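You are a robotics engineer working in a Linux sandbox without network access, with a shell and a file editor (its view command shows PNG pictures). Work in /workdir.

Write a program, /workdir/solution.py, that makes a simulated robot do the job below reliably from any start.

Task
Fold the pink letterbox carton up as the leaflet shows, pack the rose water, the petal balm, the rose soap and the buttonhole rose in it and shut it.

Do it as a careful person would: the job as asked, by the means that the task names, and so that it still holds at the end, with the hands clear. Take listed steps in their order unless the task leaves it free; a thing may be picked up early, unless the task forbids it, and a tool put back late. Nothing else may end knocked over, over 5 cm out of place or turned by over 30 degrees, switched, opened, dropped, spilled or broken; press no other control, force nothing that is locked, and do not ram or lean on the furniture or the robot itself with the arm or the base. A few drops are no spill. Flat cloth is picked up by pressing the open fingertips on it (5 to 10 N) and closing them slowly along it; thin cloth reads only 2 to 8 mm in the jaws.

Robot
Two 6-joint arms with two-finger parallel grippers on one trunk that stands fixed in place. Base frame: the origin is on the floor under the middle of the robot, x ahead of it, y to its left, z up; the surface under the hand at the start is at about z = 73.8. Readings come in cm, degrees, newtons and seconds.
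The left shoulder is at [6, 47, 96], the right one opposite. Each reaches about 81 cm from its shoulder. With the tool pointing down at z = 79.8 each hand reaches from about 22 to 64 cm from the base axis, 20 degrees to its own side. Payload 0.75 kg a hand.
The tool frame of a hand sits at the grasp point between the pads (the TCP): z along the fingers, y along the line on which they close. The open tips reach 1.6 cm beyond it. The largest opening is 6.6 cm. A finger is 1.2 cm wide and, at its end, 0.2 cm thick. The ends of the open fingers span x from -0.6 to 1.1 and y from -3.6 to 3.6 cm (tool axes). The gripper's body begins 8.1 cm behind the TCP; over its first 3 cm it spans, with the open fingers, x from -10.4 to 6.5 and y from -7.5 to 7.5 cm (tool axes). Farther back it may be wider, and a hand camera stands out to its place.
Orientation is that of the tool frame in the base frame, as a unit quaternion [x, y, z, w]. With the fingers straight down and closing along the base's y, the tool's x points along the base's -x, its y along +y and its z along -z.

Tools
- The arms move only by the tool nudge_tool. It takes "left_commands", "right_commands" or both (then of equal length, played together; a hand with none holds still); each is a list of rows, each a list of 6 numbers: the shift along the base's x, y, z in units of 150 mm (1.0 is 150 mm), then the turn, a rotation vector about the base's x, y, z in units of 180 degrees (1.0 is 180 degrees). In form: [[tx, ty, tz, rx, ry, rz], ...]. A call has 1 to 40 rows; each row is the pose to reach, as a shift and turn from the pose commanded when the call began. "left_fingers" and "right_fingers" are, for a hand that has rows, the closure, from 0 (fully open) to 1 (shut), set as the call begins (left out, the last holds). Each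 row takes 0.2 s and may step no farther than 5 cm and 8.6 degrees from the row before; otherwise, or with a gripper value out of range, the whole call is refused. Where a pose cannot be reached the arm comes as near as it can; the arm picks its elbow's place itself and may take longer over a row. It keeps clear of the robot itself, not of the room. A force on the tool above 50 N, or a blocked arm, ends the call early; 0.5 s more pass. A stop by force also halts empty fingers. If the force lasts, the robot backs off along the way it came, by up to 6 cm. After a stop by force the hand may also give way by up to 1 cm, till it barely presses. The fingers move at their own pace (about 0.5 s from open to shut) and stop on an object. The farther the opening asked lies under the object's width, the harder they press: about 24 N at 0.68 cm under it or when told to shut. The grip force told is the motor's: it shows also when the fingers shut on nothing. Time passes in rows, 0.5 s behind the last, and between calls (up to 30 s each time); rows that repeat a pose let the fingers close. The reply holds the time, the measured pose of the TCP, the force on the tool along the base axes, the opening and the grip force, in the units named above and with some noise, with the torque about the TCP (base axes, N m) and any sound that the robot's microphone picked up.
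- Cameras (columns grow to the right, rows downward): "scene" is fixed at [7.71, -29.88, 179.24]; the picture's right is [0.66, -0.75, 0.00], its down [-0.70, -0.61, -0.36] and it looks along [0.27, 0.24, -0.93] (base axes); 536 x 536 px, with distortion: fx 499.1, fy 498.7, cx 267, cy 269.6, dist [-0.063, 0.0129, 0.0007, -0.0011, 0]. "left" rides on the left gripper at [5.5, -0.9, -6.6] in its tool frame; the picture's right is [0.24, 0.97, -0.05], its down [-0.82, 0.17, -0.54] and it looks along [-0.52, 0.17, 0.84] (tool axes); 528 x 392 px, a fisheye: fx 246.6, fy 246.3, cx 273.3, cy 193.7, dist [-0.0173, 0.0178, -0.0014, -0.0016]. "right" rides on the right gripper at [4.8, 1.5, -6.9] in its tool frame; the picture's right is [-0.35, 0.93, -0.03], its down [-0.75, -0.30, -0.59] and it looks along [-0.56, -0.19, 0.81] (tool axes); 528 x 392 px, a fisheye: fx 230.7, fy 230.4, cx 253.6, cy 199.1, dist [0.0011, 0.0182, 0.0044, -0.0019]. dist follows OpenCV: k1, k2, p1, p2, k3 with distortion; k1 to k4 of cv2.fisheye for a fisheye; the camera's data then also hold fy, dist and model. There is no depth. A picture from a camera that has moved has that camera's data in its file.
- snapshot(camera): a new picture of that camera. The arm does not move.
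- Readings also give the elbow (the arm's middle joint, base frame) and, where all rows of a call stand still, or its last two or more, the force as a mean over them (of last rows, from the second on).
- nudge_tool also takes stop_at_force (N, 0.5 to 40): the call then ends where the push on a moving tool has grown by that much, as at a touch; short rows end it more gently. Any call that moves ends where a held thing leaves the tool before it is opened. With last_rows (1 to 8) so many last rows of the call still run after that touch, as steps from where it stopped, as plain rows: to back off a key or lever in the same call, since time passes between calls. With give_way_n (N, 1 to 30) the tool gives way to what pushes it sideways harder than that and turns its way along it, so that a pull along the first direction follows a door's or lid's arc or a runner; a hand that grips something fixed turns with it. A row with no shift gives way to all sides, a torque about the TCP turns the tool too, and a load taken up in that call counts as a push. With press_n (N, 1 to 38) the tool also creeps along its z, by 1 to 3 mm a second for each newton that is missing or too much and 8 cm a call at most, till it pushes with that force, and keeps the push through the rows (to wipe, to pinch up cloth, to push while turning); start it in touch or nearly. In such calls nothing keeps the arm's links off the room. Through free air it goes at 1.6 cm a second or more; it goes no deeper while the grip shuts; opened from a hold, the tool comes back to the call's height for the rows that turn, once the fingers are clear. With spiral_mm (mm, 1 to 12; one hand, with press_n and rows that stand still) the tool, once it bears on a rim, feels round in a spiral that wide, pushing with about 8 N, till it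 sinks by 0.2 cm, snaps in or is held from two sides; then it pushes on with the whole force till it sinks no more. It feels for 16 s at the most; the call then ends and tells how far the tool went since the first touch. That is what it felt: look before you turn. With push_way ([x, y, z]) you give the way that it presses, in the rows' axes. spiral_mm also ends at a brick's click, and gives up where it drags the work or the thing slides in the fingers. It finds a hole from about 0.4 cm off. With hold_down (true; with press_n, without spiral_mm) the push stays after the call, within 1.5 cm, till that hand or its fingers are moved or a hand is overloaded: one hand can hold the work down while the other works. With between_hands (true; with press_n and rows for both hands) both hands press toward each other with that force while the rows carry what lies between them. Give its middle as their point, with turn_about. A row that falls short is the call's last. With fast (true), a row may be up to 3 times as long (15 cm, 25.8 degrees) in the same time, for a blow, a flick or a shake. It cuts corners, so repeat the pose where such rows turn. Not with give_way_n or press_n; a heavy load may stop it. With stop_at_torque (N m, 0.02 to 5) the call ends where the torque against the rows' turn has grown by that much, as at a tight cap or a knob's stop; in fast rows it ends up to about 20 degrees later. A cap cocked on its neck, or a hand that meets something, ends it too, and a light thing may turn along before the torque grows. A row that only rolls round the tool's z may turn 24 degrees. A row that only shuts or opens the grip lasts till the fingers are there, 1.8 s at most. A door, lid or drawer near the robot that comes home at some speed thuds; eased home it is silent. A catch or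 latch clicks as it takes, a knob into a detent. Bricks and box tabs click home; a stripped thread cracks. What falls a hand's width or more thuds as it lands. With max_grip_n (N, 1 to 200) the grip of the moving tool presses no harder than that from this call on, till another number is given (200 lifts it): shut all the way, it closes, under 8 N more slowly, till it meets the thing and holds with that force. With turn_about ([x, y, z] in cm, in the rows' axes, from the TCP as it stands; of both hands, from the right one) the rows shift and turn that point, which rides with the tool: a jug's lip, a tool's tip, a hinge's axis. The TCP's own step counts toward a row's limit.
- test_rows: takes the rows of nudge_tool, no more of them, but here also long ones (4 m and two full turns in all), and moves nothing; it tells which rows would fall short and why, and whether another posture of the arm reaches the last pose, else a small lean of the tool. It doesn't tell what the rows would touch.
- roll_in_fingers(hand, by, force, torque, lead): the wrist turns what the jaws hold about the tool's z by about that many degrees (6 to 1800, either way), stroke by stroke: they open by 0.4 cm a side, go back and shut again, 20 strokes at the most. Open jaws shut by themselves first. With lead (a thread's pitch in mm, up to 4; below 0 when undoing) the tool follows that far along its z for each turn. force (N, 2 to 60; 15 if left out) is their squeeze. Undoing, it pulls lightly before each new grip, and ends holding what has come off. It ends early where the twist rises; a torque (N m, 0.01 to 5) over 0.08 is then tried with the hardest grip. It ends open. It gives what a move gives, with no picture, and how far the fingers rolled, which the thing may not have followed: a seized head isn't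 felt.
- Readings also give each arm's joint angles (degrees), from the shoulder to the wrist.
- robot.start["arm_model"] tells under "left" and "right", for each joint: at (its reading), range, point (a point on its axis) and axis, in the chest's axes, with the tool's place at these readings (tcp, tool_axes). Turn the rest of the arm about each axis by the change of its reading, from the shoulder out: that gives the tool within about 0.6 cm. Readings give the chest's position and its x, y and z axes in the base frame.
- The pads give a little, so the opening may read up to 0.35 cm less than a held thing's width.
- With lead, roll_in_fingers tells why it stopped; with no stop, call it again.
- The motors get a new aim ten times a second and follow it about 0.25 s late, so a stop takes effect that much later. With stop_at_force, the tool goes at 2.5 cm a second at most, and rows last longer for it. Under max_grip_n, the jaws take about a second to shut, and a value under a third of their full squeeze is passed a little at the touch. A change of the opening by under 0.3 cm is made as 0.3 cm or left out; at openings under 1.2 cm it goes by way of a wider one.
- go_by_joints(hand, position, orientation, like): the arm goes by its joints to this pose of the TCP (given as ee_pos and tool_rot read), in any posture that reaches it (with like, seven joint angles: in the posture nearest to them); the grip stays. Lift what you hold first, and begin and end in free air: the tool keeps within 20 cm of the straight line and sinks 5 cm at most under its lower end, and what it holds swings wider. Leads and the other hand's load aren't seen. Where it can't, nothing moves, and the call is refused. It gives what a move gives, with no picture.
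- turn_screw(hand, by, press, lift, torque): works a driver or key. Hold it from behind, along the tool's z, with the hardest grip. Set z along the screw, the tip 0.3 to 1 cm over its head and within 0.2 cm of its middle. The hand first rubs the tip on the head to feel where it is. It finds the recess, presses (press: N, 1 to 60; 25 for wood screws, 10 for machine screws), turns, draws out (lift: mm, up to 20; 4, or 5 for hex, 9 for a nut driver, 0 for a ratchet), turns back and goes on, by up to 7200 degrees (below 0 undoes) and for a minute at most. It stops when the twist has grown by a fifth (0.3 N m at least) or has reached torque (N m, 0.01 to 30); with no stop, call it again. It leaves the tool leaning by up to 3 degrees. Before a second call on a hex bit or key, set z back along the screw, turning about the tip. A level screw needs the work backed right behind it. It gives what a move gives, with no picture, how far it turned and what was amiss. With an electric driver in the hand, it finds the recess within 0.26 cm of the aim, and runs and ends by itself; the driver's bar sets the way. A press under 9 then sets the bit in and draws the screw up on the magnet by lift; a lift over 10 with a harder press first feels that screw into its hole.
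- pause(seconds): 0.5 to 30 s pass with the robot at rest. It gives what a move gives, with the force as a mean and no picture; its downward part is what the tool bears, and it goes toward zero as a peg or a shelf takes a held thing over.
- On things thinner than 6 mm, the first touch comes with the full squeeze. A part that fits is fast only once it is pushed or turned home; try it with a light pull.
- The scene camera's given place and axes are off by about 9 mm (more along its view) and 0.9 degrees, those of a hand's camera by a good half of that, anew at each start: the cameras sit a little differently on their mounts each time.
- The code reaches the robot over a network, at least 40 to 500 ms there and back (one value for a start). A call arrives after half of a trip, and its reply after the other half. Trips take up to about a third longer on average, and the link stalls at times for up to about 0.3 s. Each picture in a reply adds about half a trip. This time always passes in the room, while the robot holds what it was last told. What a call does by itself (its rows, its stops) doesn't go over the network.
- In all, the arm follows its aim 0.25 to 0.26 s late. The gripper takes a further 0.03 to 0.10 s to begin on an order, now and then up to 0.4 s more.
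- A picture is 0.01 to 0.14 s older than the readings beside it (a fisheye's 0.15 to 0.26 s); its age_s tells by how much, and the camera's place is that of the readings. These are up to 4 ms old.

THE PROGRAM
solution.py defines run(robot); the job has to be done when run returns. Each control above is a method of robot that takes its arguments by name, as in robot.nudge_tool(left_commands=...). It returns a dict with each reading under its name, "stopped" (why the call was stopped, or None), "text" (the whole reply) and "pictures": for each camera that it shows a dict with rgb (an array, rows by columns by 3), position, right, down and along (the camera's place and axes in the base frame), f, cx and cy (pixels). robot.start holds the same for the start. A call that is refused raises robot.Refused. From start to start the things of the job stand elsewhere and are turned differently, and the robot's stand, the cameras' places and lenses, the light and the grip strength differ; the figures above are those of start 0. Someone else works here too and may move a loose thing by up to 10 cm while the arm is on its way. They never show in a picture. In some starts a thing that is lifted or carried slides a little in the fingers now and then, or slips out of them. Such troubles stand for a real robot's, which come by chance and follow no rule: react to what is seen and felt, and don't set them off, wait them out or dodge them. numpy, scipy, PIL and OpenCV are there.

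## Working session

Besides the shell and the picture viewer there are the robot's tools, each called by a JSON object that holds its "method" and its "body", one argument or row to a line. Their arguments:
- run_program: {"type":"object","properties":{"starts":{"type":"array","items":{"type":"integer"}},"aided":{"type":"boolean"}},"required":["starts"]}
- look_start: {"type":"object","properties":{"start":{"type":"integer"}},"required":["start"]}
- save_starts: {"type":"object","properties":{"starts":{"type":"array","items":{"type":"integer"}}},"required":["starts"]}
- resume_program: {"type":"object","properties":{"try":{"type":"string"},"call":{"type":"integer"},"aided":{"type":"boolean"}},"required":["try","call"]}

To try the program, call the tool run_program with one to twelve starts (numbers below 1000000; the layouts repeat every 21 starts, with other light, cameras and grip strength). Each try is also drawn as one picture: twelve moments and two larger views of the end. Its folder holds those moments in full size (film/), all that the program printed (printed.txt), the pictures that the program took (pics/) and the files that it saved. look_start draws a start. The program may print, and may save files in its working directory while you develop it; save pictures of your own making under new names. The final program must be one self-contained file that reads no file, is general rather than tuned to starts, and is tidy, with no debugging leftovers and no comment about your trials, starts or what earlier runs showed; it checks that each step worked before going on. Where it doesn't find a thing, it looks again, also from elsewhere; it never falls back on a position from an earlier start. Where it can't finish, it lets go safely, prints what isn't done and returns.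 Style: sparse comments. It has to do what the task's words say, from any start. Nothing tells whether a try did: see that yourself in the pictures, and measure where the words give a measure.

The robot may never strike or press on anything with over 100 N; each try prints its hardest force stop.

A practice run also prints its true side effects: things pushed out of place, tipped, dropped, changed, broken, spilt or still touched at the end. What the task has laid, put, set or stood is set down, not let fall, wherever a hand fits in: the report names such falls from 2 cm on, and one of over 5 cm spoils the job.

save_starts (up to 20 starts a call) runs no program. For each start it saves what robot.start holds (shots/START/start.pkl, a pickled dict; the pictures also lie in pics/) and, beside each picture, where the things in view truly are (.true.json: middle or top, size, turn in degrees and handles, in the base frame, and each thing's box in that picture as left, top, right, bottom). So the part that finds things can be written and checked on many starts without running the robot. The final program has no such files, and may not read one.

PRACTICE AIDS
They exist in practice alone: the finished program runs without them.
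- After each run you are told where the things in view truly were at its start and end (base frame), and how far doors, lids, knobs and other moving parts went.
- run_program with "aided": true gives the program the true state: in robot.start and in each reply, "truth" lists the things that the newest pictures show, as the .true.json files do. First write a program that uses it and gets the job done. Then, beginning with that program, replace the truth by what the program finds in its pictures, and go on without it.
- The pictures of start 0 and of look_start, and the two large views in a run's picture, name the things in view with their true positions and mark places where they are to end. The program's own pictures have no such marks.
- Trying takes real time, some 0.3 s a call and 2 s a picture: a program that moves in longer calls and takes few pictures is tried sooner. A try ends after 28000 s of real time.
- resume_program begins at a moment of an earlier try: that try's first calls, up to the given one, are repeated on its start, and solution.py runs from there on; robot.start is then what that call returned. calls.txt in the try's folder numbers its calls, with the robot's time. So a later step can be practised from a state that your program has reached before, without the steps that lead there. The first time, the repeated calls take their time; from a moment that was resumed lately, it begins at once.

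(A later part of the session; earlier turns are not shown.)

```bash
cd /workdir && cat src/g_gifts.py src/g_grips.py src/h_job.py
```

```text
# ---------------------------------------------------------------- finding the gifts

# name: length, width, height, grip force
GIFTS = {'rose water': (7.2, 3.2, 2.6, 12), 'rose soap': (5.6, 3.6, 2.2, 10), 'petal balm': (5.0, 5.0, 2.4, 12),
         'buttonhole rose': (11.6, 0.8, 4.0, 6)}
WATER, SOAP, BALM, ROSE = GIFTS

CELL, PATCH = 0.3, 30
TINTS = {'pale': (-0.3, 0.7, 0.6), 'red': (1, -1, 0), 'green': (-0.7, 1, -0.3), 'blue': (-1, 0, 1), 'light': (1, 0, 0)}


def gift_marks(name, along, size):
    """What a gift looks like from above: a tint, where it is strong, where it is weak, and by about how much."""
    x, y = np.meshgrid(*[np.float32(CELL / size * np.arange(-PATCH, PATCH + 1))] * 2)
    u, v = x * float(cos(along)) + y * float(sin(along)), y * float(cos(along)) - x * float(sin(along))

    def box(length, width, middle=0.0):
        return np.clip(0.5 + np.minimum(length / 2 - abs(u - middle), width / 2 - abs(v)) / CELL, 0, 1)

    def disc(radius):
        return np.clip(0.5 + (radius - np.hypot(u, v)) / CELL, 0, 1)

    if name == WATER:
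        label, rim, near = box(4.2, 2.4), box(5.8, 3.6) - box(4.6, 2.6), box(7.4, 5.2)
        return [('blue', rim, label, 0.2), ('blue', rim, box(11, 9) - near, 0.8), ('blue', near, box(11, 9) - near, 0.5),
                *[('light', label * half, rim * half, 0.45) for s in (1, -1) for half in (s * u > 1.6, s * v > 0.6)]]
    if name == SOAP:
        band, round_it = box(2.2, 3.4), box(8, 6) - box(6, 4)
        return [('red', band, round_it, 0.5), *[mark for s in (1, -1) for end in [box(1.5, 3.3, 2 * s)]
                                                for mark in (('red', band, end, 0.7), ('pale', end, round_it * (s * u > 1), 0.3))]]
    if name == BALM:
        sectors = [x * cos(a) + y * sin(a) > 0.96 * np.hypot(x, y) for a in range(0, 360, 30)]
        return [('pale', (disc(2.4) - disc(1.8)) * sector, (disc(3.2) - disc(2.6)) * sector, 0.3) for sector in sectors]
    return [('red', disc(1.5), disc(3.3) - disc(2.5), 0.8), ('green', box(3, 0.7, 3.7), disc(1.5), 1.3),
            *[('green', box(5.5, 0.6, 5.4), (box(5.5, 3, 5.4) - box(5.5, 1.4, 5.4)) * (s * v > 0), 0.2) for s in (1, -1)]]


@lru_cache
def gift_patterns(name):
    """Directions in which a gift may lie, in several sizes, and for each of its marks the tint and the filters."""
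    shapes = [(along, size) for along in range(0, {BALM: 1, ROSE: 360}.get(name, 180), 4) for size in np.linspace(0.88, 1.12, 5 - 2 * (name == ROSE))]
    return [along for along, _ in shapes], [
        (marks[0][0], np.float32([(strong / strong.sum() - weak / weak.sum()).ravel() / by for _, strong, weak, by in marks]).T)
        for marks in zip(*[gift_marks(name, *shape) for shape in shapes])]


def sightings(view, table, names, corners):
    """Blobs in a top view of the table and how much each is like a gift: likeness, name, middle, direction."""
    xs, ys = (np.arange(low - 11, high + 11, CELL) for low, high in zip(*corners))
    ground = np.stack(np.meshgrid(xs, ys, table), -1)[:, :, 0]
    pixels = view.project(ground + 2.3 * UP)
    top = np.log(sample(cv2.GaussianBlur(view.rgb, (0, 0), 0.6), pixels) + 12)
    tints = {tint: top @ np.float32(mix) for tint, mix in TINTS.items()}
    seen = 1 - cv2.blur(np.float32(sample(robot_mask(view), pixels, 1, True)), (23, 23))
    tints['pale'] = cv2.morphologyEx(tints['pale'], cv2.MORPH_CLOSE, np.ones((3, 3)))
    for name in names:
        main, blur, reach = tints[{WATER: 'blue', BALM: 'pale'}.get(name, 'red')], 3 if name == SOAP else 5, PATCH + 7
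        blobs = (seen * (cv2.GaussianBlur(main, (0, 0), blur) - cv2.GaussianBlur(main, (0, 0), 2 * blur)))[reach:-reach, reach:-reach]
        peaks = np.argwhere((blobs == cv2.dilate(blobs, np.ones((15, 15)))) & (blobs > 0.02))
        alongs, marks = gift_patterns(name)
        for j, i in sorted(peaks, key=lambda peak: -blobs[tuple(peak)])[:{BALM: 30, ROSE: 6}.get(name, 14)]:
            patches = {tint: sliding_window_view(tints[tint], (2 * PATCH + 1,) * 2)[j:j + 15, i:i + 15].reshape(225, -1) for tint in dict(marks)}
            contrasts = np.array([patches[tint] @ filters for tint, filters in marks]).clip(0.02)
            cell, shape = np.unravel_index(np.log(np.arcsinh(contrasts)).sum(0).argmax(), contrasts.shape[1:])
            at = j + PATCH + cell // 15, i + PATCH + cell % 15
            yield np.exp(np.log(np.tanh(contrasts[:, cell, shape])).mean()) * (seen[at] if name == BALM else 1), name, ground[at], alongs[shape]


def find_gifts(views, table, corners=((16, -78), (86, 78)), lenience=0.0):
    """The middle and the direction of each gift that the pictures show. Those that could pass for another are settled first."""
    seen, found = [sighting for view in views for sighting in sightings(view, table, GIFTS, corners)], {}
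    for name, least in ((WATER, 0.6), (ROSE, 0.6), (SOAP, 0.75 - lenience), (BALM, 0.85 - lenience)):
        likeness, _, at, along = max((s for s in seen if s[1] == name), key=lambda s: s[0], default=[0] * 4)
        if likeness > least:
            found[name] = at + 3.2 * (name == ROSE) * vec(cos(along), sin(along), 0), along
            seen = [s for s in seen if np.linalg.norm(s[2] - at) > 3]
    return found


def bare_table(views, table, known):
    """Function that tells how much of some discs is seen to have the colour that the table has at the known points."""
    def colours(view, points):
        tone = np.log(sample(view.rgb, view.project(np.column_stack([points, np.full(len(points), table)]))[None])[0] + 12)
        return tone - 0.8 * tone.mean(1, keepdims=True)

    def share(discs, radius):
        points = (discs[:, None] + radius * np.array([(0, 0)] + [(cos(a), sin(a)) for a in range(0, 360, 45)])).reshape(-1, 2)
        return max([(np.linalg.norm(colours(view, points) - wood, axis=1) < 0.15).mean() for view, wood in woods], default=0)

    seen = [(view, known[sample(robot_mask(view), view.project(np.column_stack([known, np.full(len(known), table)]))[None], 1, True)[0] == 0])
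            for view in views]
    woods = [(view, np.median(colours(view, points), axis=0)) for view, points in seen if len(points) > 5]
    return share


# ---------------------------------------------------------------- planning how the gifts are taken and laid

EASY = 90


def arrangements():
    """Ways to lay the gifts out in the carton: for each its X, Y and the direction of its length."""
    for y in (1, -1):
        for x in (1, -1):
            yield {WATER: (5.4 * x, 0.2 - 1.6 * y, 90), SOAP: (-5.2 * x, 0.2 - 2.6 * y, 90), BALM: (0.2 * x, 0.2 - 2.0 * y, 0),
                   ROSE: (-0.6 * x, 0.2 + 3.8 * y, 90 - 90 * x)}


@lru_cache
def gripper_points(opening):
    """Points on the outside of the fingers, the gripper's body and its camera, in the tool frame."""
    fingers = [(0.27 + x * (0.5 + 0.12 * up), y * (opening / 2 + 0.2 + 0.36 * up), 1.6 - up)
               for up in (0, 2, 4, 5, 6, 8) for x in (-1, 1) for y in (-1, 1)]
    return np.array(fingers + [(0, 7.5, -8.1), (0, -7.5, -8.1), (-10.4, 0, -9), (7.5, 2.5, -6), (7.5, -2.5, -6)])


def strain(hand, p, R):
    """How far a pose lies beyond what the arm does with ease."""
    q = joints(hand, p, R)
    body = p + gripper_points(6)[-5:] @ R.T
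    platform = np.minimum(20.5 - body[:, 0], 87 - body[:, 2]).max()
    return (max(0, stretch(hand, p, R) - 57.5) + max(0, 19 - stretch(hand, p, R)) + max(0, platform)
            + 0.2 * (max(0, 16 - q[4]) + max(0, q[4] - 120) + max(0, abs(q[5]) - 165)))


def gripping(name, lying, R):
    """Pose of the tool that holds a gift lying at a (middle, direction). A leaning hand takes the rose farther from its blossom."""
    middle, along = lying[0], vec(cos(lying[1]), sin(lying[1]), 0)
    if name == ROSE:
        return tip_at(middle + (0.4 + 1.6 * abs(R[:, 2] @ along)) * along + (1.9 + 0.6 * abs(R[2, 1])) * UP + 1.1 * R[:, 2], R)[:2]
    return tip_at(middle + 1.3 * UP + (0.65 - 1.6 * abs(R[2, 1])) * R[:, 2], R)[:2]


def footprint(name, middle, along):
    """A gift as a row of discs: their middles and their radius."""
    length, width = GIFTS[name][:2]
    radius = max(width, 4.4 * (name == ROSE)) / 2
    return middle[:2] + np.linspace(radius - length / 2, length / 2 - radius, 5)[:, None] * [cos(along), sin(along)], radius


def peering(p, R):
    """Pose over a grip from which the hand's camera looks steeply down on it."""
    camera = R @ vec(5.2, 0, -6.7)
    shift = 3.5 * UP - 3.5 * R[:, 2] * (R[2, 0] > -0.2)
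    return p + shift + UP * max(0, 1.25 * np.linalg.norm((camera + shift)[:2]) - (camera + shift)[2]), R


def plan_grip(job, name, goal, dragged=False):
    """The cheapest way to take a gift to a (middle, direction): cost, hand and the tool axes for taking and for laying.
    A gift that is only dragged may be held askew."""
    lying, best = job.gifts[name], (np.inf,)
    others = np.vstack([(0, 0)] + [footprint(other, *place)[0] for other, place in job.gifts.items() if other != name])

    def effort(hand, place, R, opening):
        p = gripping(name, place, R)[0]
        points = np.vstack([p + gripper_points(opening) @ R.T, place[0]])
        x, y, z = job.carton.local(points).T
        beyond = np.maximum(abs(x) - 9.6, abs(y - 0.2) - 7.1)
        if beyond[-1] > 0:
            beyond = np.maximum(np.minimum(11 - abs(x), 20 - abs(y - 11)), 2.8 - np.linalg.norm(points[:, None, :2] - others, axis=2).min(1))
        rubs = max(0, np.minimum(6 - z, beyond)[:-1].max())
        return 100 * (rubs + max(strain(hand, p, R), strain(hand, p + 5 * UP, R))) + abs(joints(hand, p, R)[5]) / 30

    rolls = {BALM: 0, ROSE: 30}.get(name, 20 * dragged)
    flips = [a for a in range(0, 360, 20) if a % 180 == 0 or dragged and (name == BALM or abs(sin(a)) < 0.7)]
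    for hand in HANDS:
        if max(np.linalg.norm((p - shoulder(hand))[:2]) for p in (lying[0], goal[0])) > 76:
            continue
        for cost, pitch, roll, flip in sorted((abs(pitch) + 1.5 * abs(roll) + 60 * abs(sin(flip)) * (name != BALM), pitch, roll, flip)
                                              for pitch in range(-48, 49, 8) for roll in range(-rolls, rolls + 1, 10) for flip in flips):
            if cost >= best[0]:
                break
            held = rot(UP, flip) @ rot(X, roll) @ rot(Y, pitch) @ DOWN
            takes = [rot(UP, lying[1] + a) @ held for a in range(0, 360, 360 if dragged else {BALM: 20, ROSE: 360}.get(name, 180))]
            efforts, lay = [effort(hand, lying, R, OPEN) for R in takes], rot(UP, goal[1]) @ held
            cost += min(efforts) + effort(hand, goal, lay, GIFTS[name][1] + 1)
            if cost < best[0]:
                best = (cost, hand, takes[np.argmin(efforts)], lay)
    return best


# ---------------------------------------------------------------- working on the carton

FLAT = Carton((0, 0, 0), 0)


class Hand:
    """An arm at work. Its waypoints (place, axes, push) are given in the carton's frame."""

    def __init__(self, job, name):
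        self.job, self.name, self.arm = job, name, job.rig.arms[name]
        self.holds = None

    @property
    def other(self):
        return self.job.hands[HANDS[self.name == HANDS[0]]]

    def here(self, up=0.0, back=0.0, push=(0, 0, 0)):
        p, R = self.arm.aim
        return *self.job.carton.to_local(p + up * UP - back * R[:, 2], R), vec(*push)

    def move(self, *path, jaws=None, grip=None, other=None, braced=False, **options):
        """Go along the path. The other hand may follow a path of its own, or brace the carton against the pushes."""
        c = self.job.carton
        if braced:
            other = [self.other.here(push=(-push[0], -push[1], self.other.arm.force[2])) for _, _, push in path]
        paths = {hand.name: [(*c.to_base(p, R), c.R @ push) for p, R, push in way] for hand, way in ((self, path), (self.other, other)) if way}
        if jaws is not None:
            options['fingers'] = {self.name: 1 - min(jaws, OPEN) / OPEN}
        if jaws is not None or grip:
            options['max_grip_n'] = grip or 200
        why = self.job.rig.move(paths, **{'step': 1, **options})
        if why:
            raise Missed(why)

    def travel(self, goal, *path, height=9.0, step=2.5, **options):
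        c = self.job.carton
        route = self.arm.route(c.to_base(*goal[:2]), c.origin[2] + height)
        self.move(*[self.job.fixed(*pose) for pose in route], *path, step=step, **options)

    def pinch(self, least=0.1, most=0.6, grip=None):
        self.move(self.here(), jaws=0, grip=grip, rest=6 if grip else 3)
        if not least < self.arm.opening < most:
            raise Missed(f'the jaws shut to {self.arm.opening} cm')
        self.arm.grips = True

    def ease_grip(self, grip):
        """Lessen the squeeze; where the gripper leaves so small a change out, by way of a wider opening."""
        self.move(self.here(), jaws=0, grip=grip, rest=3)
        print('  ease', self.arm.squeeze, self.arm.opening)  # dev
        if self.arm.squeeze > 2 * grip:
            self.move(self.here(), jaws=self.arm.opening + 0.35, rest=2)
            self.move(self.here(), jaws=0, grip=grip + 2, rest=6)
            print('  ease', self.arm.squeeze, self.arm.opening)  # dev

    def let_go(self, jaws, *path, step=1.5):
        self.move(*[self.here()] * 3, *path, jaws=jaws, step=step)

    def hold_down(self, point, R, force=30):
        """Press the carton on the table with the open fingertips."""
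        if self.holds == point:
            return
        self.release()
        self.travel(tip_at(point + 2.5 * UP, R), jaws=OPEN)
        self.job.confirm()
        self.holds = point
        self.move(tip_at(point + 0.7 * UP, R), tip_at(point + 0.6 * UP, R, push=-0.5 * force * UP), step=0.7)
        self.move(self.here(push=-np.clip(1.5 * force - self.arm.load, 0.5 * force, 1.2 * force) * UP))

    def hold_front_wall(self):
        if self.holds == 'wall':
            return
        self.release()
        self.travel(self.job.tip((0, -7.8, 7)), jaws=3.5)
        self.job.confirm()
        self.move(self.job.tip((0, -7.8, 3.4)))
        self.holds = 'wall'
        self.pinch(0.6, 1.2)

    def release(self, jaws=3.0):
        """Stop holding the carton and rise clear of it."""
        if self.holds:
            self.move(self.here(push=3 * UP))
            self.let_go(jaws if self.holds == 'wall' else OPEN, self.here(up=7))
        self.holds = None

    def park(self):
        self.release()
        try:
            if np.linalg.norm(self.arm.aim[0] - parked(self.name)[0]) > 1:
                self.travel(self.job.fixed(*parked(self.name)), height=18, step=4, jaws=OPEN)
        except Missed:
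            self.back_off()
            self.job.rig.go(self.name, parked(self.name))

    def back_off(self, wider=OPEN):
        """Let go, get into free air whatever has happened, and make the commanded pose known again."""
        rig, arm, self.holds = self.job.rig, self.arm, None
        p, R = arm.pose
        if p[2] < self.job.carton.origin[2] + 26:
            rig.move({self.name: (p, R)})
            rig.move({self.name: (p, R)}, fingers={self.name: max(0, 1 - (arm.opening + wider) / OPEN)}, max_grip_n=200, rest=3)
            p = p + 4 * unit(UP - R[:, 2]) + 6 * UP
            rig.move({self.name: [(p - 6 * UP, R), (p, R)]}, step=1.5)
        if not rig.go(self.name, within_reach(self.name, (p + UP, R), 57)):
            rig.go(self.name, parked(self.name))


class Job:
    """What is known about the work, and what its steps share."""

    def __init__(self, rig, carton):
        self.rig, self.carton, self.views, self.gifts, self.packed = rig, carton, [], {}, set()
        self.near = 1 if cos(carton.yaw) < 0 else -1
        self.hands = {name: Hand(self, name) for name in HANDS}
        self.fore, self.rear = (self.hands[name] for name in HANDS[::self.near])

    def angle(self, *creases):
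        return sum(self.carton.angles[name] for name in creases)

    def axes(self, z):
        """Tool axes with the fingers along z and the hand camera on the robot's side."""
        return frame(z, self.near * X)

    def tip(self, point, tilt=0.0, finger=0.0, push=(0, 0, 0)):
        """Waypoint with the fingers tipped toward the lid, for the fingertip that stands that far toward the lid."""
        return tip_at(vec(*point), self.axes(lean(Y, tilt)), -self.near * finger, push)

    def fixed(self, p, R, push=(0, 0, 0)):
        """Waypoint for a pose and a push in the base frame."""
        return *self.carton.to_local(p, R), vec(*push) @ self.carton.R

    def look(self, *outcomes, moved=2):
        """See where the carton is and how the creases stand that are expected at about these angles."""
        self.views = [self.rig.view(camera) for camera in ('scene', *HANDS)]
        trust = [1] + [0.4 if hand.holds else 1 for hand in self.hands.values()]
        for reach in sorted({moved, 12}):
            carton = track(self.views, trust, self.carton, outcomes or [{}], reach)
            if Sight(self.views[0]).agreement(carton) > 0.4:
                break
        self.carton = carton

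    def confirm(self):
        """Make sure that the carton has stayed in its place while a hand was on its way."""
        before, views = self.carton, self.views
        self.look()
        self.views = views
        if self.carton.apart(before) > 1:
            raise Missed('the carton has been moved')

    def look_around(self):
        """Clear the view and see where the carton and the gifts are, if need be from other places."""
        for hand in self.hands.values():
            hand.release()
        for hand in self.hands.values():
            hand.park()
        self.look()
        *middle, table = self.carton.origin
        self.gifts = find_gifts(self.views, table)
        if self.packed:
            inside = find_gifts(self.views, table, (vec(*middle) - 9, vec(*middle) + 9), lenience=0.25)
            self.gifts |= {name: inside[name] for name in self.packed & set(inside)}
        for hand in self.hands.values():
            for x, y in ((38, 8), (48, 30), (45, 55), (28, 64), (28, 22)):
                if len(self.packed | set(self.gifts)) < len(GIFTS):
                    hand.travel(self.fixed(*parked(hand.name, x, y)), step=4)
                    self.gifts = find_gifts([self.rig.view(hand.name), self.rig.view('scene')], table) | self.gifts
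            hand.park()

    def back_off(self, wider=OPEN):
        """Free the hands; one that holds the carton keeps it down till the other is clear."""
        hands = sorted(self.hands.values(), key=lambda hand: bool(hand.holds) + isinstance(hand.holds, tuple))
        if hands[1].holds:
            self.rig.move({hands[1].name: (*hands[1].arm.pose, -15 * UP)})
        for hand in hands:
            hand.back_off(wider)

    def insist(self, what, act, done, *outcomes, tries=4, moved=2):
        """Attempt a step until it is seen to be done."""
        for attempt in range(tries):
            try:
                act(attempt)
            except Missed as why:
                print(f'{what}: {why}')
                self.back_off()
            self.look(*outcomes, moved=moved)
            if done():
                return
        raise Failed(f'could not {what}')

    def until(self, what, remaining, act, rounds=10):
        """Deal with the gifts that are seen to remain until there are none."""
        for _ in range(rounds):
            names = remaining()
            if not names:
                return
            try:
                for name in names:
                    act(name)
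            except Missed as why:
                print(f'{what}: {why}')
                self.back_off(wider=2)
        raise Failed(f'could not {what}')
```

```bash
cd /workdir && cat src/i_fold.py
```

```text
# ---------------------------------------------------------------- folding

FRONT_SHUT = {'front': 89.5, 'top': 85, 'inner': 94}
FRONT_SPRUNG = {'front': 51, 'top': 50, 'inner': 55}


def sign(s):
    return '+' if s > 0 else '-'


def facing(normal, toward):
    """Tool axes with the jaws closing along the normal."""
    z = unit(toward - normal * (toward @ normal))
    return np.column_stack([np.cross(normal, z), normal, z])


def pry(job, hand, edge, way, force, arc, attempt):
    """Catch an edge that lies on the table with one pad and lift it along an arc of (rise, advance, tilt)."""
    def pad(advance, rise=0.0, tilt=10, push=(0, 0, 0)):
        return job.tip(edge + advance * w + rise * UP, way * tilt, -2.97 * way, push)

    w, gap, force = way * Y, 0.6 + 0.3 * attempt, force * (1 + attempt / 3)
    across = np.cross(UP, unit((edge - job.carton.local(shoulder(hand.name))) * [1, 1, 0]))
    across *= 2 * np.sign(across @ w)
    hand.travel(pad(-gap, 2), pad(-gap, 1), jaws=5.94)
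    free = hand.arm.lag[2]
    hand.move(pad(-gap), pad(-gap, -0.4, push=-8 * UP), step=0.4)
    edge = edge + np.clip(hand.arm.lag[2] - 0.4 - free, -1, 0.1) * UP
    print('  level', (hand.arm.lag[2] - 0.4).round(2), free.round(2), hand.arm.load)  # dev
    hand.move(pad(-gap, 1), pad(-gap), pad(-gap, push=-3 * UP), pad(-gap, push=3 * w - 3 * UP), pad(0, push=3 * w - 3 * UP),
              pad(0, push=max(4, force) * w - 2 * UP + across), step=0.4, braced=True)
    hand.move(*[pad(0, push=force * w - UP + across)] * 2, *[pad(d, h, tilt, force * w + across) for h, d, tilt in arc],
              step=arc[-1][0] / 17, rest=8, jaws=0, grip=force + 1.5)
    return pad


def hold_blank(job):
    job.rear.hold_down((0, 6, 0), frame(lean(-Y, 35), Y))


def hold_tray(job):
    job.fore.hold_down((0, 0, 0), job.axes(lean(vec(-0.4 * job.near, 1, 0), 22)))


def raise_side(job, s):
    """Break a side's crease by its ear, then fold it far enough over that it springs back to upright."""
    hand, wall, ear = job.fore, 'side' + sign(s), 'front ear' + sign(s)

    def by_ear(a, force=0):
        shape = FLAT.folded({wall: a, ear: 72})
        p = shape.on(ear, 13.8 * s, -11.4)
        R = facing(-job.near * shape.poses[ear][1][:, 2], rot(Y, -0.45 * s * a) @ lean(Y, 18))
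        return tip_at(p, R, 0, force * unit(np.cross(-s * Y, p - 10.15 * s * X)))

    def behind(a, r=4.5, inward=0, down=0, yaw=0):
        p = FLAT.folded({wall: a}).on(wall, (10.15 + r) * s, -6.2, -HALF) + 0.6 * sin(yaw) * s * X
        R = facing(-job.near * s * rot(UP, s * yaw) @ X, lean(Y, 18 - yaw / 8 + (s != job.near) * max(0, 70 - a) / 8))
        return tip_at(p, R, -2.64 * job.near, (-inward * s, 0, -down))

    def start(attempt):
        hold_blank(job)
        if job.angle(ear) < 20:
            pad = pry(job, hand, vec(12.6 * s, -13.8, 0), 1, 2, ((1.04, 0.09, 10), (1.85, 0.29, 16), (2.63, 0.61, 23), (3.18, 0.91, 28)), attempt)
            hand.move(pad(-1, 3, 28), jaws=5.94, braced=True)
        else:
            hand.travel(job.tip((12.6 * s, -14.8, 3), 28, -2.97), jaws=5.94)
        hand.move(*[job.tip((12.6 * s, y, 1.1), 28, -2.97) for y in (-14.8, -12.8)], by_ear(0))
        hand.pinch(grip=14)
        hand.move(*[by_ear(a, 5) for a in (3, 10, 20, 30)], *[by_ear(a, 4) for a in (40, 50, 65)], step=0.6, rest=8, braced=True)
        hand.move(by_ear(45), braced=True)
        hand.let_go(1.7, hand.here(back=4), hand.here(back=4, up=4))

    def overfold(attempt):
        hold_blank(job)
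        now = job.angle(wall)
        hand.travel(behind(now - 14, 5.8), height=10, step=1.5, jaws=5.3)
        hand.move(*[behind(a, r, 3) for a, r in ((15, 4.5), (35, 4.3), (50, 4), (70, 3.5)) if a > now - 25], behind(86, 3, 3), braced=True)
        if job.angle(ear) > 0:
            hand.move(*[behind(88, 3, 3, yaw=yaw) for yaw in (30, 55, 76)], rest=3, braced=True)
            hand.move(*[behind(88, 3, 3, yaw=yaw) for yaw in (55, 30)], braced=True)
        end = 158 + 4 * attempt
        hand.move(behind(90, 4.5, 3), behind(110, 4.5, 4, 2), behind(125, 4.5, 5, 5), behind(142, 4.5, 5, 11), behind(end, 4.5, 5, 18),
                  step=0.6, braced=True)
        short = hand.arm.lag[2]
        hand.move(behind(end, 4.5, 5, 18 + np.clip(12 * short, -6, 12)), rest=22, braced=True)
        print('  side', short.round(2), (hand.arm.pose[0][2] - hand.arm.aim[0][2]).round(2), hand.arm.load, tr())  # dev
        hand.move(*[behind(a) for a in (140, 120, 100, 80, 65)], braced=True)
        hand.move(hand.here(up=7), step=2)

    job.insist('lift a side', start, lambda: job.angle(wall) > 15, {wall: 28, ear: 40})
    job.insist('stand a side up', overfold, lambda: job.angle(wall) > 84, {wall: 91, ear: -30, 'back ear' + sign(s): -38})


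def fold_ear(job, end, s):
    """Sweep an ear in, far enough that it springs back to square."""
    wall, ear = 'side' + sign(s), f'{end} ear' + sign(s)
    hand, k, hold = (job.fore, -1, lambda: hold_blank(job)) if end == 'front' else (job.rear, 1, lambda: press_front_wall(job))

    def behind(a):
        yaw = np.clip(0.75 * a, -10, 97)
        R = frame(lean(-k * Y, 8 + max(a, 0) / 11), vec(-s * sin(yaw), k * cos(yaw), 0))
        return tip_at(FLAT.folded({wall: 88, ear: a}).on(ear, 11.2 * s, 12.1 * k, -0.25), R, 1.5 * k * s)

    def sweep(attempt):
        hold()
        start = min(job.angle(ear) - 20, 55)
        hand.travel(behind(start), jaws=3)
        hand.move(*[behind(a) for a in (0, 25, 50, 70, 90, 110, 130, 153 + 7 * k + 5 * attempt) if a > start], rest=20)
        hand.move(*[behind(a) for a in (120, 95, 72)], step=1.5)
        hand.move(hand.here(up=9), step=2)

    job.insist(f'fold a {end} ear in', sweep, lambda: job.angle(ear) > 78 + 4 * k, {ear: 86} | ({wall: 85} if end == 'front' else {}))


def fold_front(job):
    """Raise the front wall and roll its top and inner wall in over the ears until the tabs click into their slots."""
    hand, locked = job.fore, []

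    def curled(a, t):
        return FLAT.folded({'front': a, 'top': t / 2, 'inner': t / 2})

    def by_end(a, t):
        shape = curled(a, t)
        return tip_at(shape.on('inner', 0, -17.6), job.axes(shape.poses['inner'][1][:, 1]))

    def over(a, t, tilt=20, jaws=5.6, along=3.9, down=0, off=0):
        return job.tip(curled(a, t).on('inner', 0, -14.2 - along, -0.2) - off * Y, tilt, jaws / 2, -down * UP)

    def by_top(a, t, force=0, off=0):
        """A push this near to the wall's narrow top bends the top's crease rather than the inner wall's."""
        point = FLAT.folded({'front': a, 'top': t, 'inner': 22}).on('inner', 0, -15.25, -0.2)
        return job.tip(point - off * Y, 46, 1.55, force * vec(0, cos(0.75 * t), -sin(0.75 * t)))

    def start(attempt):
        hold_blank(job)
        if job.angle('front', 'top', 'inner') < 15:
            pad = pry(job, hand, vec(0, -19.3, 0), 1, 7, ((1, 0.05, 10), (2, 0.3, 10), (2.9, 0.7, 10), (3.5, 1.2, 10), (3.9, 2, 14)), attempt)
            hand.move(pad(-1, 3, 30), jaws=5.94, braced=True)
        else:
            hand.travel(job.tip((0, -20.3, 3), 30, -2.97), jaws=5.94)
        hand.move(*[job.tip((0, y, 0.75), 35, -2.97) for y in (-20.3, -18.5)], by_end(2, 50), step=0.7)
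        hand.pinch(grip=20)
        hand.move(by_end(30, 40), by_end(50, 40), by_end(70, 35), by_end(85, 25), step=0.6, rest=5)
        hand.move(by_end(65, 45), by_end(45, 65), by_end(42, 45))
        hand.let_go(3, hand.here(back=4.5))

    def stand_up():
        now, curl = job.angle('front') - 3, min(job.angle('top', 'inner'), 120)
        if curl < 70:
            hand.travel(by_top(now, 15, off=6), height=12, jaws=3.1)
            hand.move(by_top(now, 15), by_top(60, 20, 2), by_top(80, 25, 3), *[by_top(90, t, 10) for t in (30, 55, 80, 100)],
                      step=0.6, rest=12, braced=True)
            hand.move(by_top(90, 80, 4), braced=True)
        else:
            tilt = 86 - 0.7 * max(now, 45)
            hand.travel(over(now, curl - 25, tilt, OPEN), height=12, jaws=OPEN)
            hand.move(over(now, curl - 8, tilt, OPEN))
            hand.move(over(now, curl, tilt, 4.9), over(70, max(curl, 100), 40, 4.9), step=0.8, jaws=4.9)

    def lock(attempt):
        hold_blank(job)
        job.rig.heard = ''
        stand_up()
        hand.move(over(87, 112, 28, 4.9), over(88, 122, 12, 4.9, down=5), step=0.8, jaws=4.9, braced=True)
        hand.move(over(88, 140, 2, 4.2, 4.3, 7), step=0.5, jaws=4.2)
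        hand.move(over(89, 153, -8, 3.4, 4.6, 5), step=0.5, jaws=3.4)
        # As the hand tips back, the inner pad lifts the tabs over the bottom.
        hand.move(hand.here(), job.tip((0, -7.6, 1.6), -7), job.tip((0, -7.9, 1.9), 6 + attempt), job.tip((0, -7.8, 1.9)), step=0.3, rest=2, jaws=0)
        if not 0.6 < hand.arm.opening < 1.25:
            raise Missed('the inner wall does not go in')
        hand.ease_grip(6)
        hand.move(job.tip((0, -7.8, 1.2), push=-11 * UP), step=0.2, rest=5)
        locked.append('click' in job.rig.heard or attempt > 2)
        hand.holds = 'wall'
        hand.release(OPEN)

    job.insist('lift the front wall', start, lambda: job.angle('front') > 22, {'front': 38, 'top': 18, 'inner': 14})
    job.insist('lock the front wall', lock, lambda: front_stands(job) and any(locked[-1:]), FRONT_SHUT, FRONT_SPRUNG, tries=6)
    job.carton = job.carton.folded({name + s: 90 for name in ('side', 'front ear') for s in '+-'})


def front_stands(job):
    return job.angle('front') > 82 and job.angle('top', 'inner') > 165


def press_front_wall(job):
    job.fore.hold_front_wall()
    job.fore.move(job.fore.here(push=-12 * UP))


def by_flap(job, back, lid, flap, along=2.7, x=0.0, lift=0.0):
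    """Waypoint with the jaws on the flap; the lid's angle counts from the table."""
    shape = FLAT.folded({'back': back, 'lid': lid - back, 'flap': flap})
    return tip_at(shape.on('flap', x * job.near, 28.7 + along), job.axes(-shape.poses['flap'][1][:, 1]), 0, lift * UP)


def take_flap(job, x=0.0):
    now = job.angle('back'), job.angle('back', 'lid'), job.angle('flap')
    job.rear.travel(by_flap(job, *now, 8, x), by_flap(job, *now, x=x), height=12, step=2, jaws=5.5)
    job.rear.pinch()


def raise_back(job):
    """Pull the back wall up by the lid, which breaks the creases of both."""
    hand, x = job.rear, -4 * job.near

    def pull(attempt):
        hold_tray(job)
        if job.angle('back', 'lid', 'flap') > 40:
            take_flap(job, 6)
        else:
            if job.angle('back', 'lid') < 4:
                arc = [(h, h * h / 38, max(10, 3.5 * h - 21)) for h in (1, 2, 4, 6, 8, 10, 12, 14)]
                pad = pry(job, hand, vec(x, 33.2, 0), -1, 3, arc, attempt)
                hand.move(*[hand.here()] * 3, pad(-5.3, 16.2, 28), pad(-1, 1, 35), jaws=5.94, braced=True)
            else:
                hand.travel(job.tip((x, 34.2, 1), -35, 2.97), height=14, jaws=5.94)
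            hand.move(job.tip((x, 31.7, 1), -40, 2.97), by_flap(job, 0, 20, 25, x=-4), by_flap(job, 0, 35, 10, x=-4), by_flap(job, 0, 50, 0, x=6))
            hand.pinch()
        hand.move(by_flap(job, 0, 70, 0, x=6), by_flap(job, 0, 88, 0, x=6))
        hand.move(*[by_flap(job, a, 88, 0, x=6, lift=6 * cos(a)) for a in (10, 30, 50)], by_flap(job, 70, 100, -12, x=6, lift=5),
                  by_flap(job, 86, 108, -22, x=6, lift=8), step=0.6, rest=10)
        hand.move(by_flap(job, 60, 90, 0, x=6), by_flap(job, 48, 70, 0, x=6), by_flap(job, 45, 60, 0, x=6), step=1.5)
        hand.let_go(OPEN, hand.here(back=5))

    job.insist('raise the back wall', pull, lambda: job.angle('back') > 20, {'back': 37, 'lid': 23, 'flap': 0})


def bend_wing(job, s):
    """Pinch a wing of the raised lid and roll it in."""
    hand, wing = job.rear, 'wing' + sign(s)

    def on_wing(a, r=3.1, back=0):
        t, R = FLAT.folded(job.carton.angles).poses['lid']
        out, tilt = vec(s * cos(a), 0, sin(a)), 6 + a / 10
        return tip_at(t + R @ (vec(9.7 * s, 25.1 + back, 0) + r * out), R @ frame(-cos(tilt) * Y - sin(tilt) * out, s * job.near * out))

    def roll(attempt):
        hold_tray(job)
        now = job.angle(wing)
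        hand.travel(on_wing(now, 3.6, 8), on_wing(now, 3.6, 5), on_wing(now), height=22, step=2, jaws=OPEN)
        hand.pinch()
        hand.move(*[on_wing(a) for a in range(25, 126, 25) if a > now], rest=10)
        hand.move(on_wing(100), on_wing(75))
        hand.move(on_wing(75), on_wing(70, 3.6, 8), step=2.5, jaws=2)

    job.insist('bend a wing in', roll, lambda: job.angle(wing) > 50, {wing: 68, 'back': 37, 'lid': 23})


def bend_flap(job):
    """Fold the flap in while laying the lid back. The flap stays springy, for that is what keeps the lid shut."""
    hand = job.rear

    def fold(attempt):
        hold_tray(job)
        take_flap(job)
        lowering = [by_flap(job, *shape) for shape in ((18, 38, 18), (3, 15, 45)) if shape[1] < job.angle('back', 'lid')]
        hand.move(*lowering, by_flap(job, 0, 3, 75), by_flap(job, 0, 1, 100), by_flap(job, 0, 1, 122 + 4 * attempt), rest=15)
        hand.move(by_flap(job, 0, 1, 100), by_flap(job, 0, 2, 75))
        hand.let_go(3, by_flap(job, 0, 2, 75, 11))

    job.insist('bend the flap in', fold, lambda: job.angle('flap') > 56 and job.angle('back', 'lid') < 28, {'back': 1, 'lid': 8, 'flap': 66})


def crease_wing(job, s):
    """Press a wing over on to the lying lid, so that it springs back to square."""
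    hand, wing = job.rear, 'wing' + sign(s)

    def outside(out, height, down=0.0, above=0.0):
        R = frame(lean(s * X, np.degrees(np.arcsin((height - 0.6) / 6))), Y)
        return tip_at(vec((9.7 + out) * s, 22.5, HALF + height + above), R, 3 * np.sign(s * R[0, 1]), -down * UP)

    def behind(a, down=0.0):
        return outside(3.2 * cos(a), 3.2 * sin(a) + 0.2, down)

    def press(attempt):
        hold_tray(job)
        hand.travel(outside(3.3, 3, above=7), outside(3.3, 3), step=1.5, jaws=6)
        hand.move(*[behind(a) for a in (70, 90, 110, 130, 150)], behind(170, 3 + 6 * attempt), step=0.7, rest=20)
        hand.move(behind(140), behind(110), behind(85), outside(1, 3, above=9), step=1.5)

    job.insist('crease a wing', press, lambda: job.angle(wing) > 84, {wing: 93, 'lid': 5})
```

```bash
cd /workdir && cat src/j_pack.py src/k_shut.py src/l_run.py
```

```text
# ---------------------------------------------------------------- moving the gifts and the carton

def approach(job, name, goal, dragged):
    """Bring a hand over a gift and see it from close by; gives the hand and its axes for taking and for laying."""
    for _ in range(4):
        middle, along = job.gifts[name]
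        plan = plan_grip(job, name, goal, dragged)
        if plan[0] > EASY + 80 + 150 * dragged:
            raise Missed(f'the {name} is out of reach')
        hand, take, lay = job.hands[plan[1]], *plan[2:]
        hand.other.park()
        hand.travel(job.fixed(*peering(*gripping(name, job.gifts[name], take))), height=14, step=4, jaws=OPEN)
        job.rig.settle(hand.name, within=0.3)
        seen = find_gifts([job.rig.view(hand.name)], middle[2], (middle[:2] - 13, middle[:2] + 13), lenience=0.2)
        if name not in seen:
            raise Missed(f'the {name} is not where it seemed')
        job.gifts[name] = seen[name]
        twist = {BALM: 0, ROSE: wrap(seen[name][1] - along)}.get(name, wrap(2 * (seen[name][1] - along)) / 2)
        if np.linalg.norm(seen[name][0] - middle) < 1.5 and abs(twist) < 12:
            return hand, rot(UP, twist) @ take, lay
    raise Missed(f'the {name} does not lie still')


def carry(job, name, goal, height):
    """Take a gift to a (middle, direction) and set it down there; with no height, along the table."""
    def at(place, R, up=0.0):
        return job.fixed(gripping(name, place, R)[0] + up * UP, R)

    def move(*path, **options):
        hand.move(*path, **options)
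        if hand.arm.opening < least:
            raise Missed(f'the {name} has slipped out')

    _, width, _, force = GIFTS[name]
    hand, take, lay = approach(job, name, goal, not height)
    lying, least = job.gifts[name], 0.9 * width - 0.47
    hand.move(at(lying, take, 4), at(lying, take), step=1.2, jaws=width + 3 - 2 * abs(take[2, 1]))
    hand.pinch(least, (1.1 if height else 1.5) * width + 0.5, force)
    try:
        move(at(lying, take, 1.2 if height else 0.2), rest=2)
        if height:
            hand.travel(at(goal, lay, height - 2), height=height)
            job.rig.settle(hand.name)
            job.confirm()
        move(at(goal, lay))
    except Missed:
        if hand.arm.opening > least and height:
            hand.move(hand.here(up=3))
            job.rig.go(hand.name, (gripping(name, lying, take)[0] + 12 * UP, take))
            hand.travel(at(lying, take), step=1.2)
        raise
    hand.let_go(hand.arm.opening + 1, at(goal, lay, 9))
    job.gifts[name] = goal


def clearance(areas):
    """Function that tells how far points lie from the convex hulls of some sets of points."""
    free = np.ones((260, 400), np.uint8)
    for points in areas:
        cv2.fillConvexPoly(free, cv2.convexHull(np.round(2 * points[:, 1::-1] + [200, 40]).astype(np.int32)), 0)
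    distance = cv2.distanceTransform(free, cv2.DIST_L2, 5) / 2
    return lambda points: sample(distance, 2 * points[None, :, ::-1] + [200, 40]).min()


def sliding(carton, goal, n):
    return [Carton(carton.origin + (goal.origin - carton.origin) * t, carton.yaw + wrap(goal.yaw - carton.yaw) * t, carton.angles)
            for t in np.linspace(0, 1, n + 1)]


def work_place(job, stage):
    """Where the arms can best fold the carton's front (stage 0) or its back (1), and the room that the fingers need there."""
    c = job.carton
    x = np.clip(c.origin[0], 42, 43.5 - stage)
    place = Carton((x, job.near * (4.5 + 1.3 * (x - 42)) * (1 - stage), c.origin[2]), 90 + job.near * (90 - 9 * stage), c.angles)
    boxes = [(-4, 4, -25, 0), (-18, 18, -20, 0)] if stage == 0 else [(-7, 0, 0, 39), (-15, 15, -11, 15)]
    return place, [np.array([place.at(x * job.near, y, 0) for x in box[:2] for y in box[2:]]) for box in boxes]


def outline(*cartons):
    return np.array([c.on(name, x, y) for c in cartons for name in NAMES for x, y in PANELS[name][3]])


def room_needed(job, stage):
    place, areas = work_place(job, stage)
    return areas + [outline(*sliding(job.carton, place, 12))]


def fetch(job, name):
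    """Draw a gift that lies awkwardly for the arms along the table to where it is easier to take."""
    def awkward(p):
        reach = min(np.linalg.norm((p - shoulder(hand))[:2]) for hand in HANDS)
        return max(0, reach - 52, 28 - reach, 31 - p[0])

    def room(p):
        return min(radius + 5, clear(discs + (p - middle)[:2]))

    middle, along = job.gifts[name]
    discs, radius = footprint(name, middle, along)
    clear = clearance([outline(job.carton)] + [footprint(other, *lying)[0] for other, lying in job.gifts.items() if other != name])
    spots = []
    for a in range(0, 360, 15):
        for distance in range(3, 16, 2):
            p = middle + distance * vec(cos(a), sin(a), 0)
            if room(p) < min(room(middle), radius + 3.5):
                break
            spots.append((5 * awkward(p) - 8 * room(p) + distance, p))
    for _, p in sorted(spots, key=lambda spot: spot[0])[:20]:
        if plan_grip(job, name, (p, along), dragged=True)[0] < EASY + 130:
            return carry(job, name, (p, along), 0)
    raise Missed(f'the {name} is out of reach')


def free_spot(job, name, stage):
    """The nearest place on bare table where a gift is out of the way, if it is easy to take there."""
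    middle, along = job.gifts[name]
    others = [footprint(other, *lying)[0] for other, lying in job.gifts.items() if other != name]
    now, later, apart = clearance(room_needed(job, stage)), clearance(room_needed(job, 1)), clearance(others)
    known = clearance([np.vstack([*others, middle[:2], *(area[:, :2] for area in room_needed(job, 0))])])
    around = np.array([lying[0][:2] + 5 * vec(cos(a), sin(a)) for lying in job.gifts.values() for a in range(0, 360, 20)])
    bare = bare_table(job.views, middle[2], around)
    spots = []
    for x in range(30, 66, 2):
        for y in range(-60, 61, 2):
            for twist in {BALM: (0,), ROSE: (0, -45, 45, -90, 90)}.get(name, (0, -45, 45, 90)):
                spot = vec(x, y, job.carton.origin[2]), along + twist
                discs, radius = footprint(name, *spot)
                if now(discs) > radius + 2.2 and apart(discs) > radius + 6:
                    doubt = max(known(disc[None]) for disc in discs[::2]) + 15 * (1 - bare(discs, radius + 2))
                    far = max(0, np.hypot(x - 6, abs(y) - 47) - 54)
                    spots.append((np.linalg.norm(spot[0] - middle) + abs(twist) / 20 + 0.3 * doubt ** 2 + 3 * far
                                  + 25 * (later(discs) < radius + 2.2), spot))
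    return next((spot for _, spot in sorted(spots, key=lambda spot: spot[0])[:25] if plan_grip(job, name, spot)[0] < EASY), None)


def make_room(job, stage):
    """Put the gifts aside that lie where the carton is to go."""
    def in_the_way():
        job.look_around()
        distance = clearance(room_needed(job, stage))
        return [name for name, lying in job.gifts.items() for discs, radius in [footprint(name, *lying)] if distance(discs) < radius + 1]

    def put_aside(name):
        spot = free_spot(job, name, stage)
        carry(job, name, spot, 8.5) if spot else fetch(job, name)

    job.until('make room', in_the_way, put_aside)


def towing(job, hand, place, points, lead):
    """Waypoints on which a fingertip, pressed on one of the points, takes the carton along."""
    def option(x, y, R):
        tips = [c.at(x * job.near, y, 0.35) for c in sliding(job.carton, place, 6)]
        way = tips[-1] - tips[0] + 1e-3
        end = tips[-1] + min(lead, np.linalg.norm(way)) * unit(way)
        stops = [(tips[0] + 3 * UP, 0 * UP), (tips[0], 0 * UP), (tips[0], -8 * UP), *[(p, 4 * unit(way) - 8 * UP) for p in (*tips, end)],
                 *[(end, force * UP) for force in (-8, -6, -3, 0, 3)], (end + 1.5 * UP, 0 * UP)]
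        cost = sum(strain(hand.name, *tip_at(p, R)[:2]) for p in tips) + R[2, 2] - abs(y - 6) / 50
        return cost, [job.fixed(*tip_at(p, R, 0, push)) for p, push in stops]

    leans = [frame(lean(vec(x, -SIDE[hand.name]), tilt), -X) for x in (1, -1) for tilt in (12, 24, 32, 40)]
    return min((option(*point, R) for point in points for R in leans), key=lambda option: option[0])[1]


def slide(job, stage):
    """Slide the carton to its place under a fingertip of each hand; where they slip, by many strokes."""
    place = work_place(job, stage)[0]

    def drag(attempt):
        lead = 0.2 if attempt < 3 else 3
        fore = towing(job, job.fore, place, [(0, 2)] if stage else [(0, -6), (-8, -5), (8, -5)], lead)
        rear = towing(job, job.rear, place, [(-4, 27), (-8, 25), (-8, 17), (-6, 14)][:4 - 3 * stage], lead)
        job.rear.travel(rear[0], step=4, height=12, jaws=0)
        job.fore.travel(fore[0], step=4, height=12, jaws=0)
        job.confirm()
        job.fore.move(*fore[1:], other=rear[1:])
        halfway, job.carton = sliding(job.carton, place, 2)[1:]
        job.fore.move(job.fore.here(up=8), job.tip((0, -17, 12), 10), other=[job.rear.here(up=10)], step=3)
        job.carton = halfway

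    def there():
        return (abs(job.carton.origin - place.origin)[:2] < [0.8, 1.5]).all() and abs(wrap(job.carton.yaw - place.yaw)) < 2.5

    make_room(job, stage)
    if not there():
        job.insist('slide the carton into reach', drag, there, tries=30, moved=12)


def pack(job):
    def slot(layout, name):
        return job.carton.at(*layout[name][:2], 0.45), job.carton.yaw + layout[name][2]

    def unpacked():
        job.look_around()
        return [name for name in GIFTS
                if (np.linalg.norm(job.gifts[name][0] - slot(layout, name)[0]) > 3 if name in job.gifts else name not in job.packed)]

    def put_in(name):
        job.packed.discard(name)
        if name not in job.gifts:
            raise Missed(f'the {name} is not to be seen')
        if plan_grip(job, name, slot(layout, name))[0] > EASY:
            fetch(job, name)
        carry(job, name, slot(layout, name), 10)
        job.packed.add(name)

    job.look_around()
    layout = min(arrangements(), key=lambda layout: sum(min(2 * EASY, plan_grip(job, name, slot(layout, name))[0]) for name in job.gifts))
    job.until('pack', unpacked, put_in)


# ---------------------------------------------------------------- shutting the lid

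def raise_lid(job):
    """Lift the lid by its flap, scoop the shut fingers under it and push the back wall up."""
    hand = job.rear

    def under_lid(a, r):
        return job.tip((0, 13.45 + r * cos(a), 0.4 + r * sin(a)), -48)

    def behind_wall(a, tilt, force=0):
        return job.tip(FLAT.folded({'back': a}).on('back', 0, 12.35, -0.3), -tilt, 0, -force * Y)

    def lift(attempt):
        job.fore.hold_front_wall()
        take_flap(job)
        hand.move(*[by_flap(job, 0, a, 54, x=3) for a in (25, 50, 70 + 4 * attempt)], step=1.5, rest=5)
        hand.move(by_flap(job, 0, 50, 58, x=3), by_flap(job, 0, 25, 85), step=1.5)
        hand.move(by_flap(job, 0, 22, 66), step=1.5)
        hand.let_go(3, by_flap(job, 0, 22, 66, 8))

    def scoop(attempt):
        job.fore.hold_front_wall()
        hand.travel(job.tip((0, 35, 10), -40), job.tip((0, 32, 2.5), -48), under_lid(8, 13), height=13, step=1.5, jaws=0)
        hand.move(under_lid(25, 13), under_lid(45, 12.5), under_lid(70, 10), under_lid(82, 6), job.tip((0, 15.3, 2), -48),
                  job.tip((0, 14.6, 0.25), -45), job.tip((0, 13, 0.25), -45))
        hand.move(behind_wall(20, 45, 1), behind_wall(45, 48, 1), behind_wall(72, 55, 2), behind_wall(86, 58, 2), step=0.6, rest=10, braced=True)
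        hand.move(behind_wall(60, 55), behind_wall(40, 55), job.tip((0, 17, 6), -65), step=1.2, braced=True)

    if job.angle('back', 'lid') < 14:
        job.insist('lift the lid', lift, lambda: job.angle('back', 'lid') > 11, {'back': 2, 'lid': 20, 'flap': 64})
    if job.angle('back') < 22:
        job.insist('push the back wall up', scoop, lambda: job.angle('back') > 22, {'back': 35, 'lid': 31})


def shut_lid(job):
    """The rear hand brings back wall and lid over with its open jaws; the fore hand tucks the flap in and presses the lid home."""
    fore, rear = job.fore, job.rear

    def at(y, z, tilt=50, down=0):
        return job.tip((0, y, z), tilt, 0, -down * UP)

    def behind(a, tilt, force=0):
        return job.tip(FLAT.folded({'back': a}).on('back', 0, 12.15, -0.3), -tilt, OPEN / 2, -force * Y)

    def on_flap(ajar, flap, force, along=3.7, off=0):
        shape = FLAT.folded({'back': 87, 'lid': 93 - ajar, 'flap': flap})
        return job.tip(shape.on('flap', 0, 28.7 + along, -0.35 - off), 50, 0, force * Y)

    def shut(attempt):
        raise_lid(job)
        fore.release()
        fore.travel(at(-11, 4), at(-8.6, 4), step=1.5, jaws=0)
        if attempt:
            rear.travel(at(24, 8, -70), height=12)
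        rear.move(*[at(16.5, 6.8, -74)] * 2, behind(48, 74), jaws=OPEN)
        rear.move(behind(70, 72, 1), behind(82, 62, 1), behind(84, 45, 1), behind(85, 32), step=0.6, braced=True)
        fore.move(at(-12, 5), at(-13, 10))
        job.look({'back': 86.5, 'lid': 70.5, 'flap': 64})
        ajar, flap = 180 - job.angle('back', 'lid'), job.angle('flap')
        if not 16 < ajar < 32:
            raise Missed('the lid does not come down')
        fore.move(on_flap(ajar, flap - 3, 0, off=1), on_flap(ajar, 80, 1), step=0.8)
        fore.move(on_flap(ajar, 95, 1.5), on_flap(23, 112, 2), other=[behind(86, 32, 1), behind(86, 31, 2)], step=0.5)
        fore.move(on_flap(18, 112, 2, 3.3), on_flap(13, 104, 2, 2.5), other=[behind(86, 26, 2), behind(87, 21, 2)], step=0.4)
        fore.move(at(-9, 7, 45), at(-9, 11, 45), at(-5.5, 11, 45), at(-5.8, 5.6, 45), at(-5.8, 5.6, 45, 1.5), step=0.8, rest=3)
        rear.move(behind(70, 30), at(18, 16, -30))
        fore.move(at(-6, 8, 45), at(-13, 15, 45))

    job.insist('shut the lid', shut, lambda: job.angle('back', 'lid') > 175 and job.angle('back') > 80,
               {'back': 88, 'lid': 92, 'flap': 87}, {'back': 50, 'lid': 52, 'flap': 45})


# ---------------------------------------------------------------- the job

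def fold(job):
    near, far = job.near, -job.near
    slide(job, 0)
    for s in (far, near):
        raise_side(job, s)
    for s in (near, far):
        fold_ear(job, 'front', s)
    fold_front(job)
    slide(job, 1)
    for s in (near, far):
        fold_ear(job, 'back', s)
    raise_back(job)
    for s in (near, far):
        bend_wing(job, s)
    bend_flap(job)
    for s in (far, near):
        crease_wing(job, s)


def run(robot):
    rig = Rig(robot)
    try:
        job = Job(rig, calibrate(rig))
    except (Failed, Missed) as why:
        print(f'Nothing is done: {why}.')
        return
    steps = {'folding the carton': fold, 'packing the gifts': pack, 'shutting the lid': shut_lid}
    for k, step in enumerate(steps.values()):
        try:
            step(job)
        except (Failed, Missed) as why:
            job.back_off()
            print(f'Not done: {", ".join(list(steps)[k:])} ({why}).')
            return
    print('The carton is folded, packed and shut.')
```

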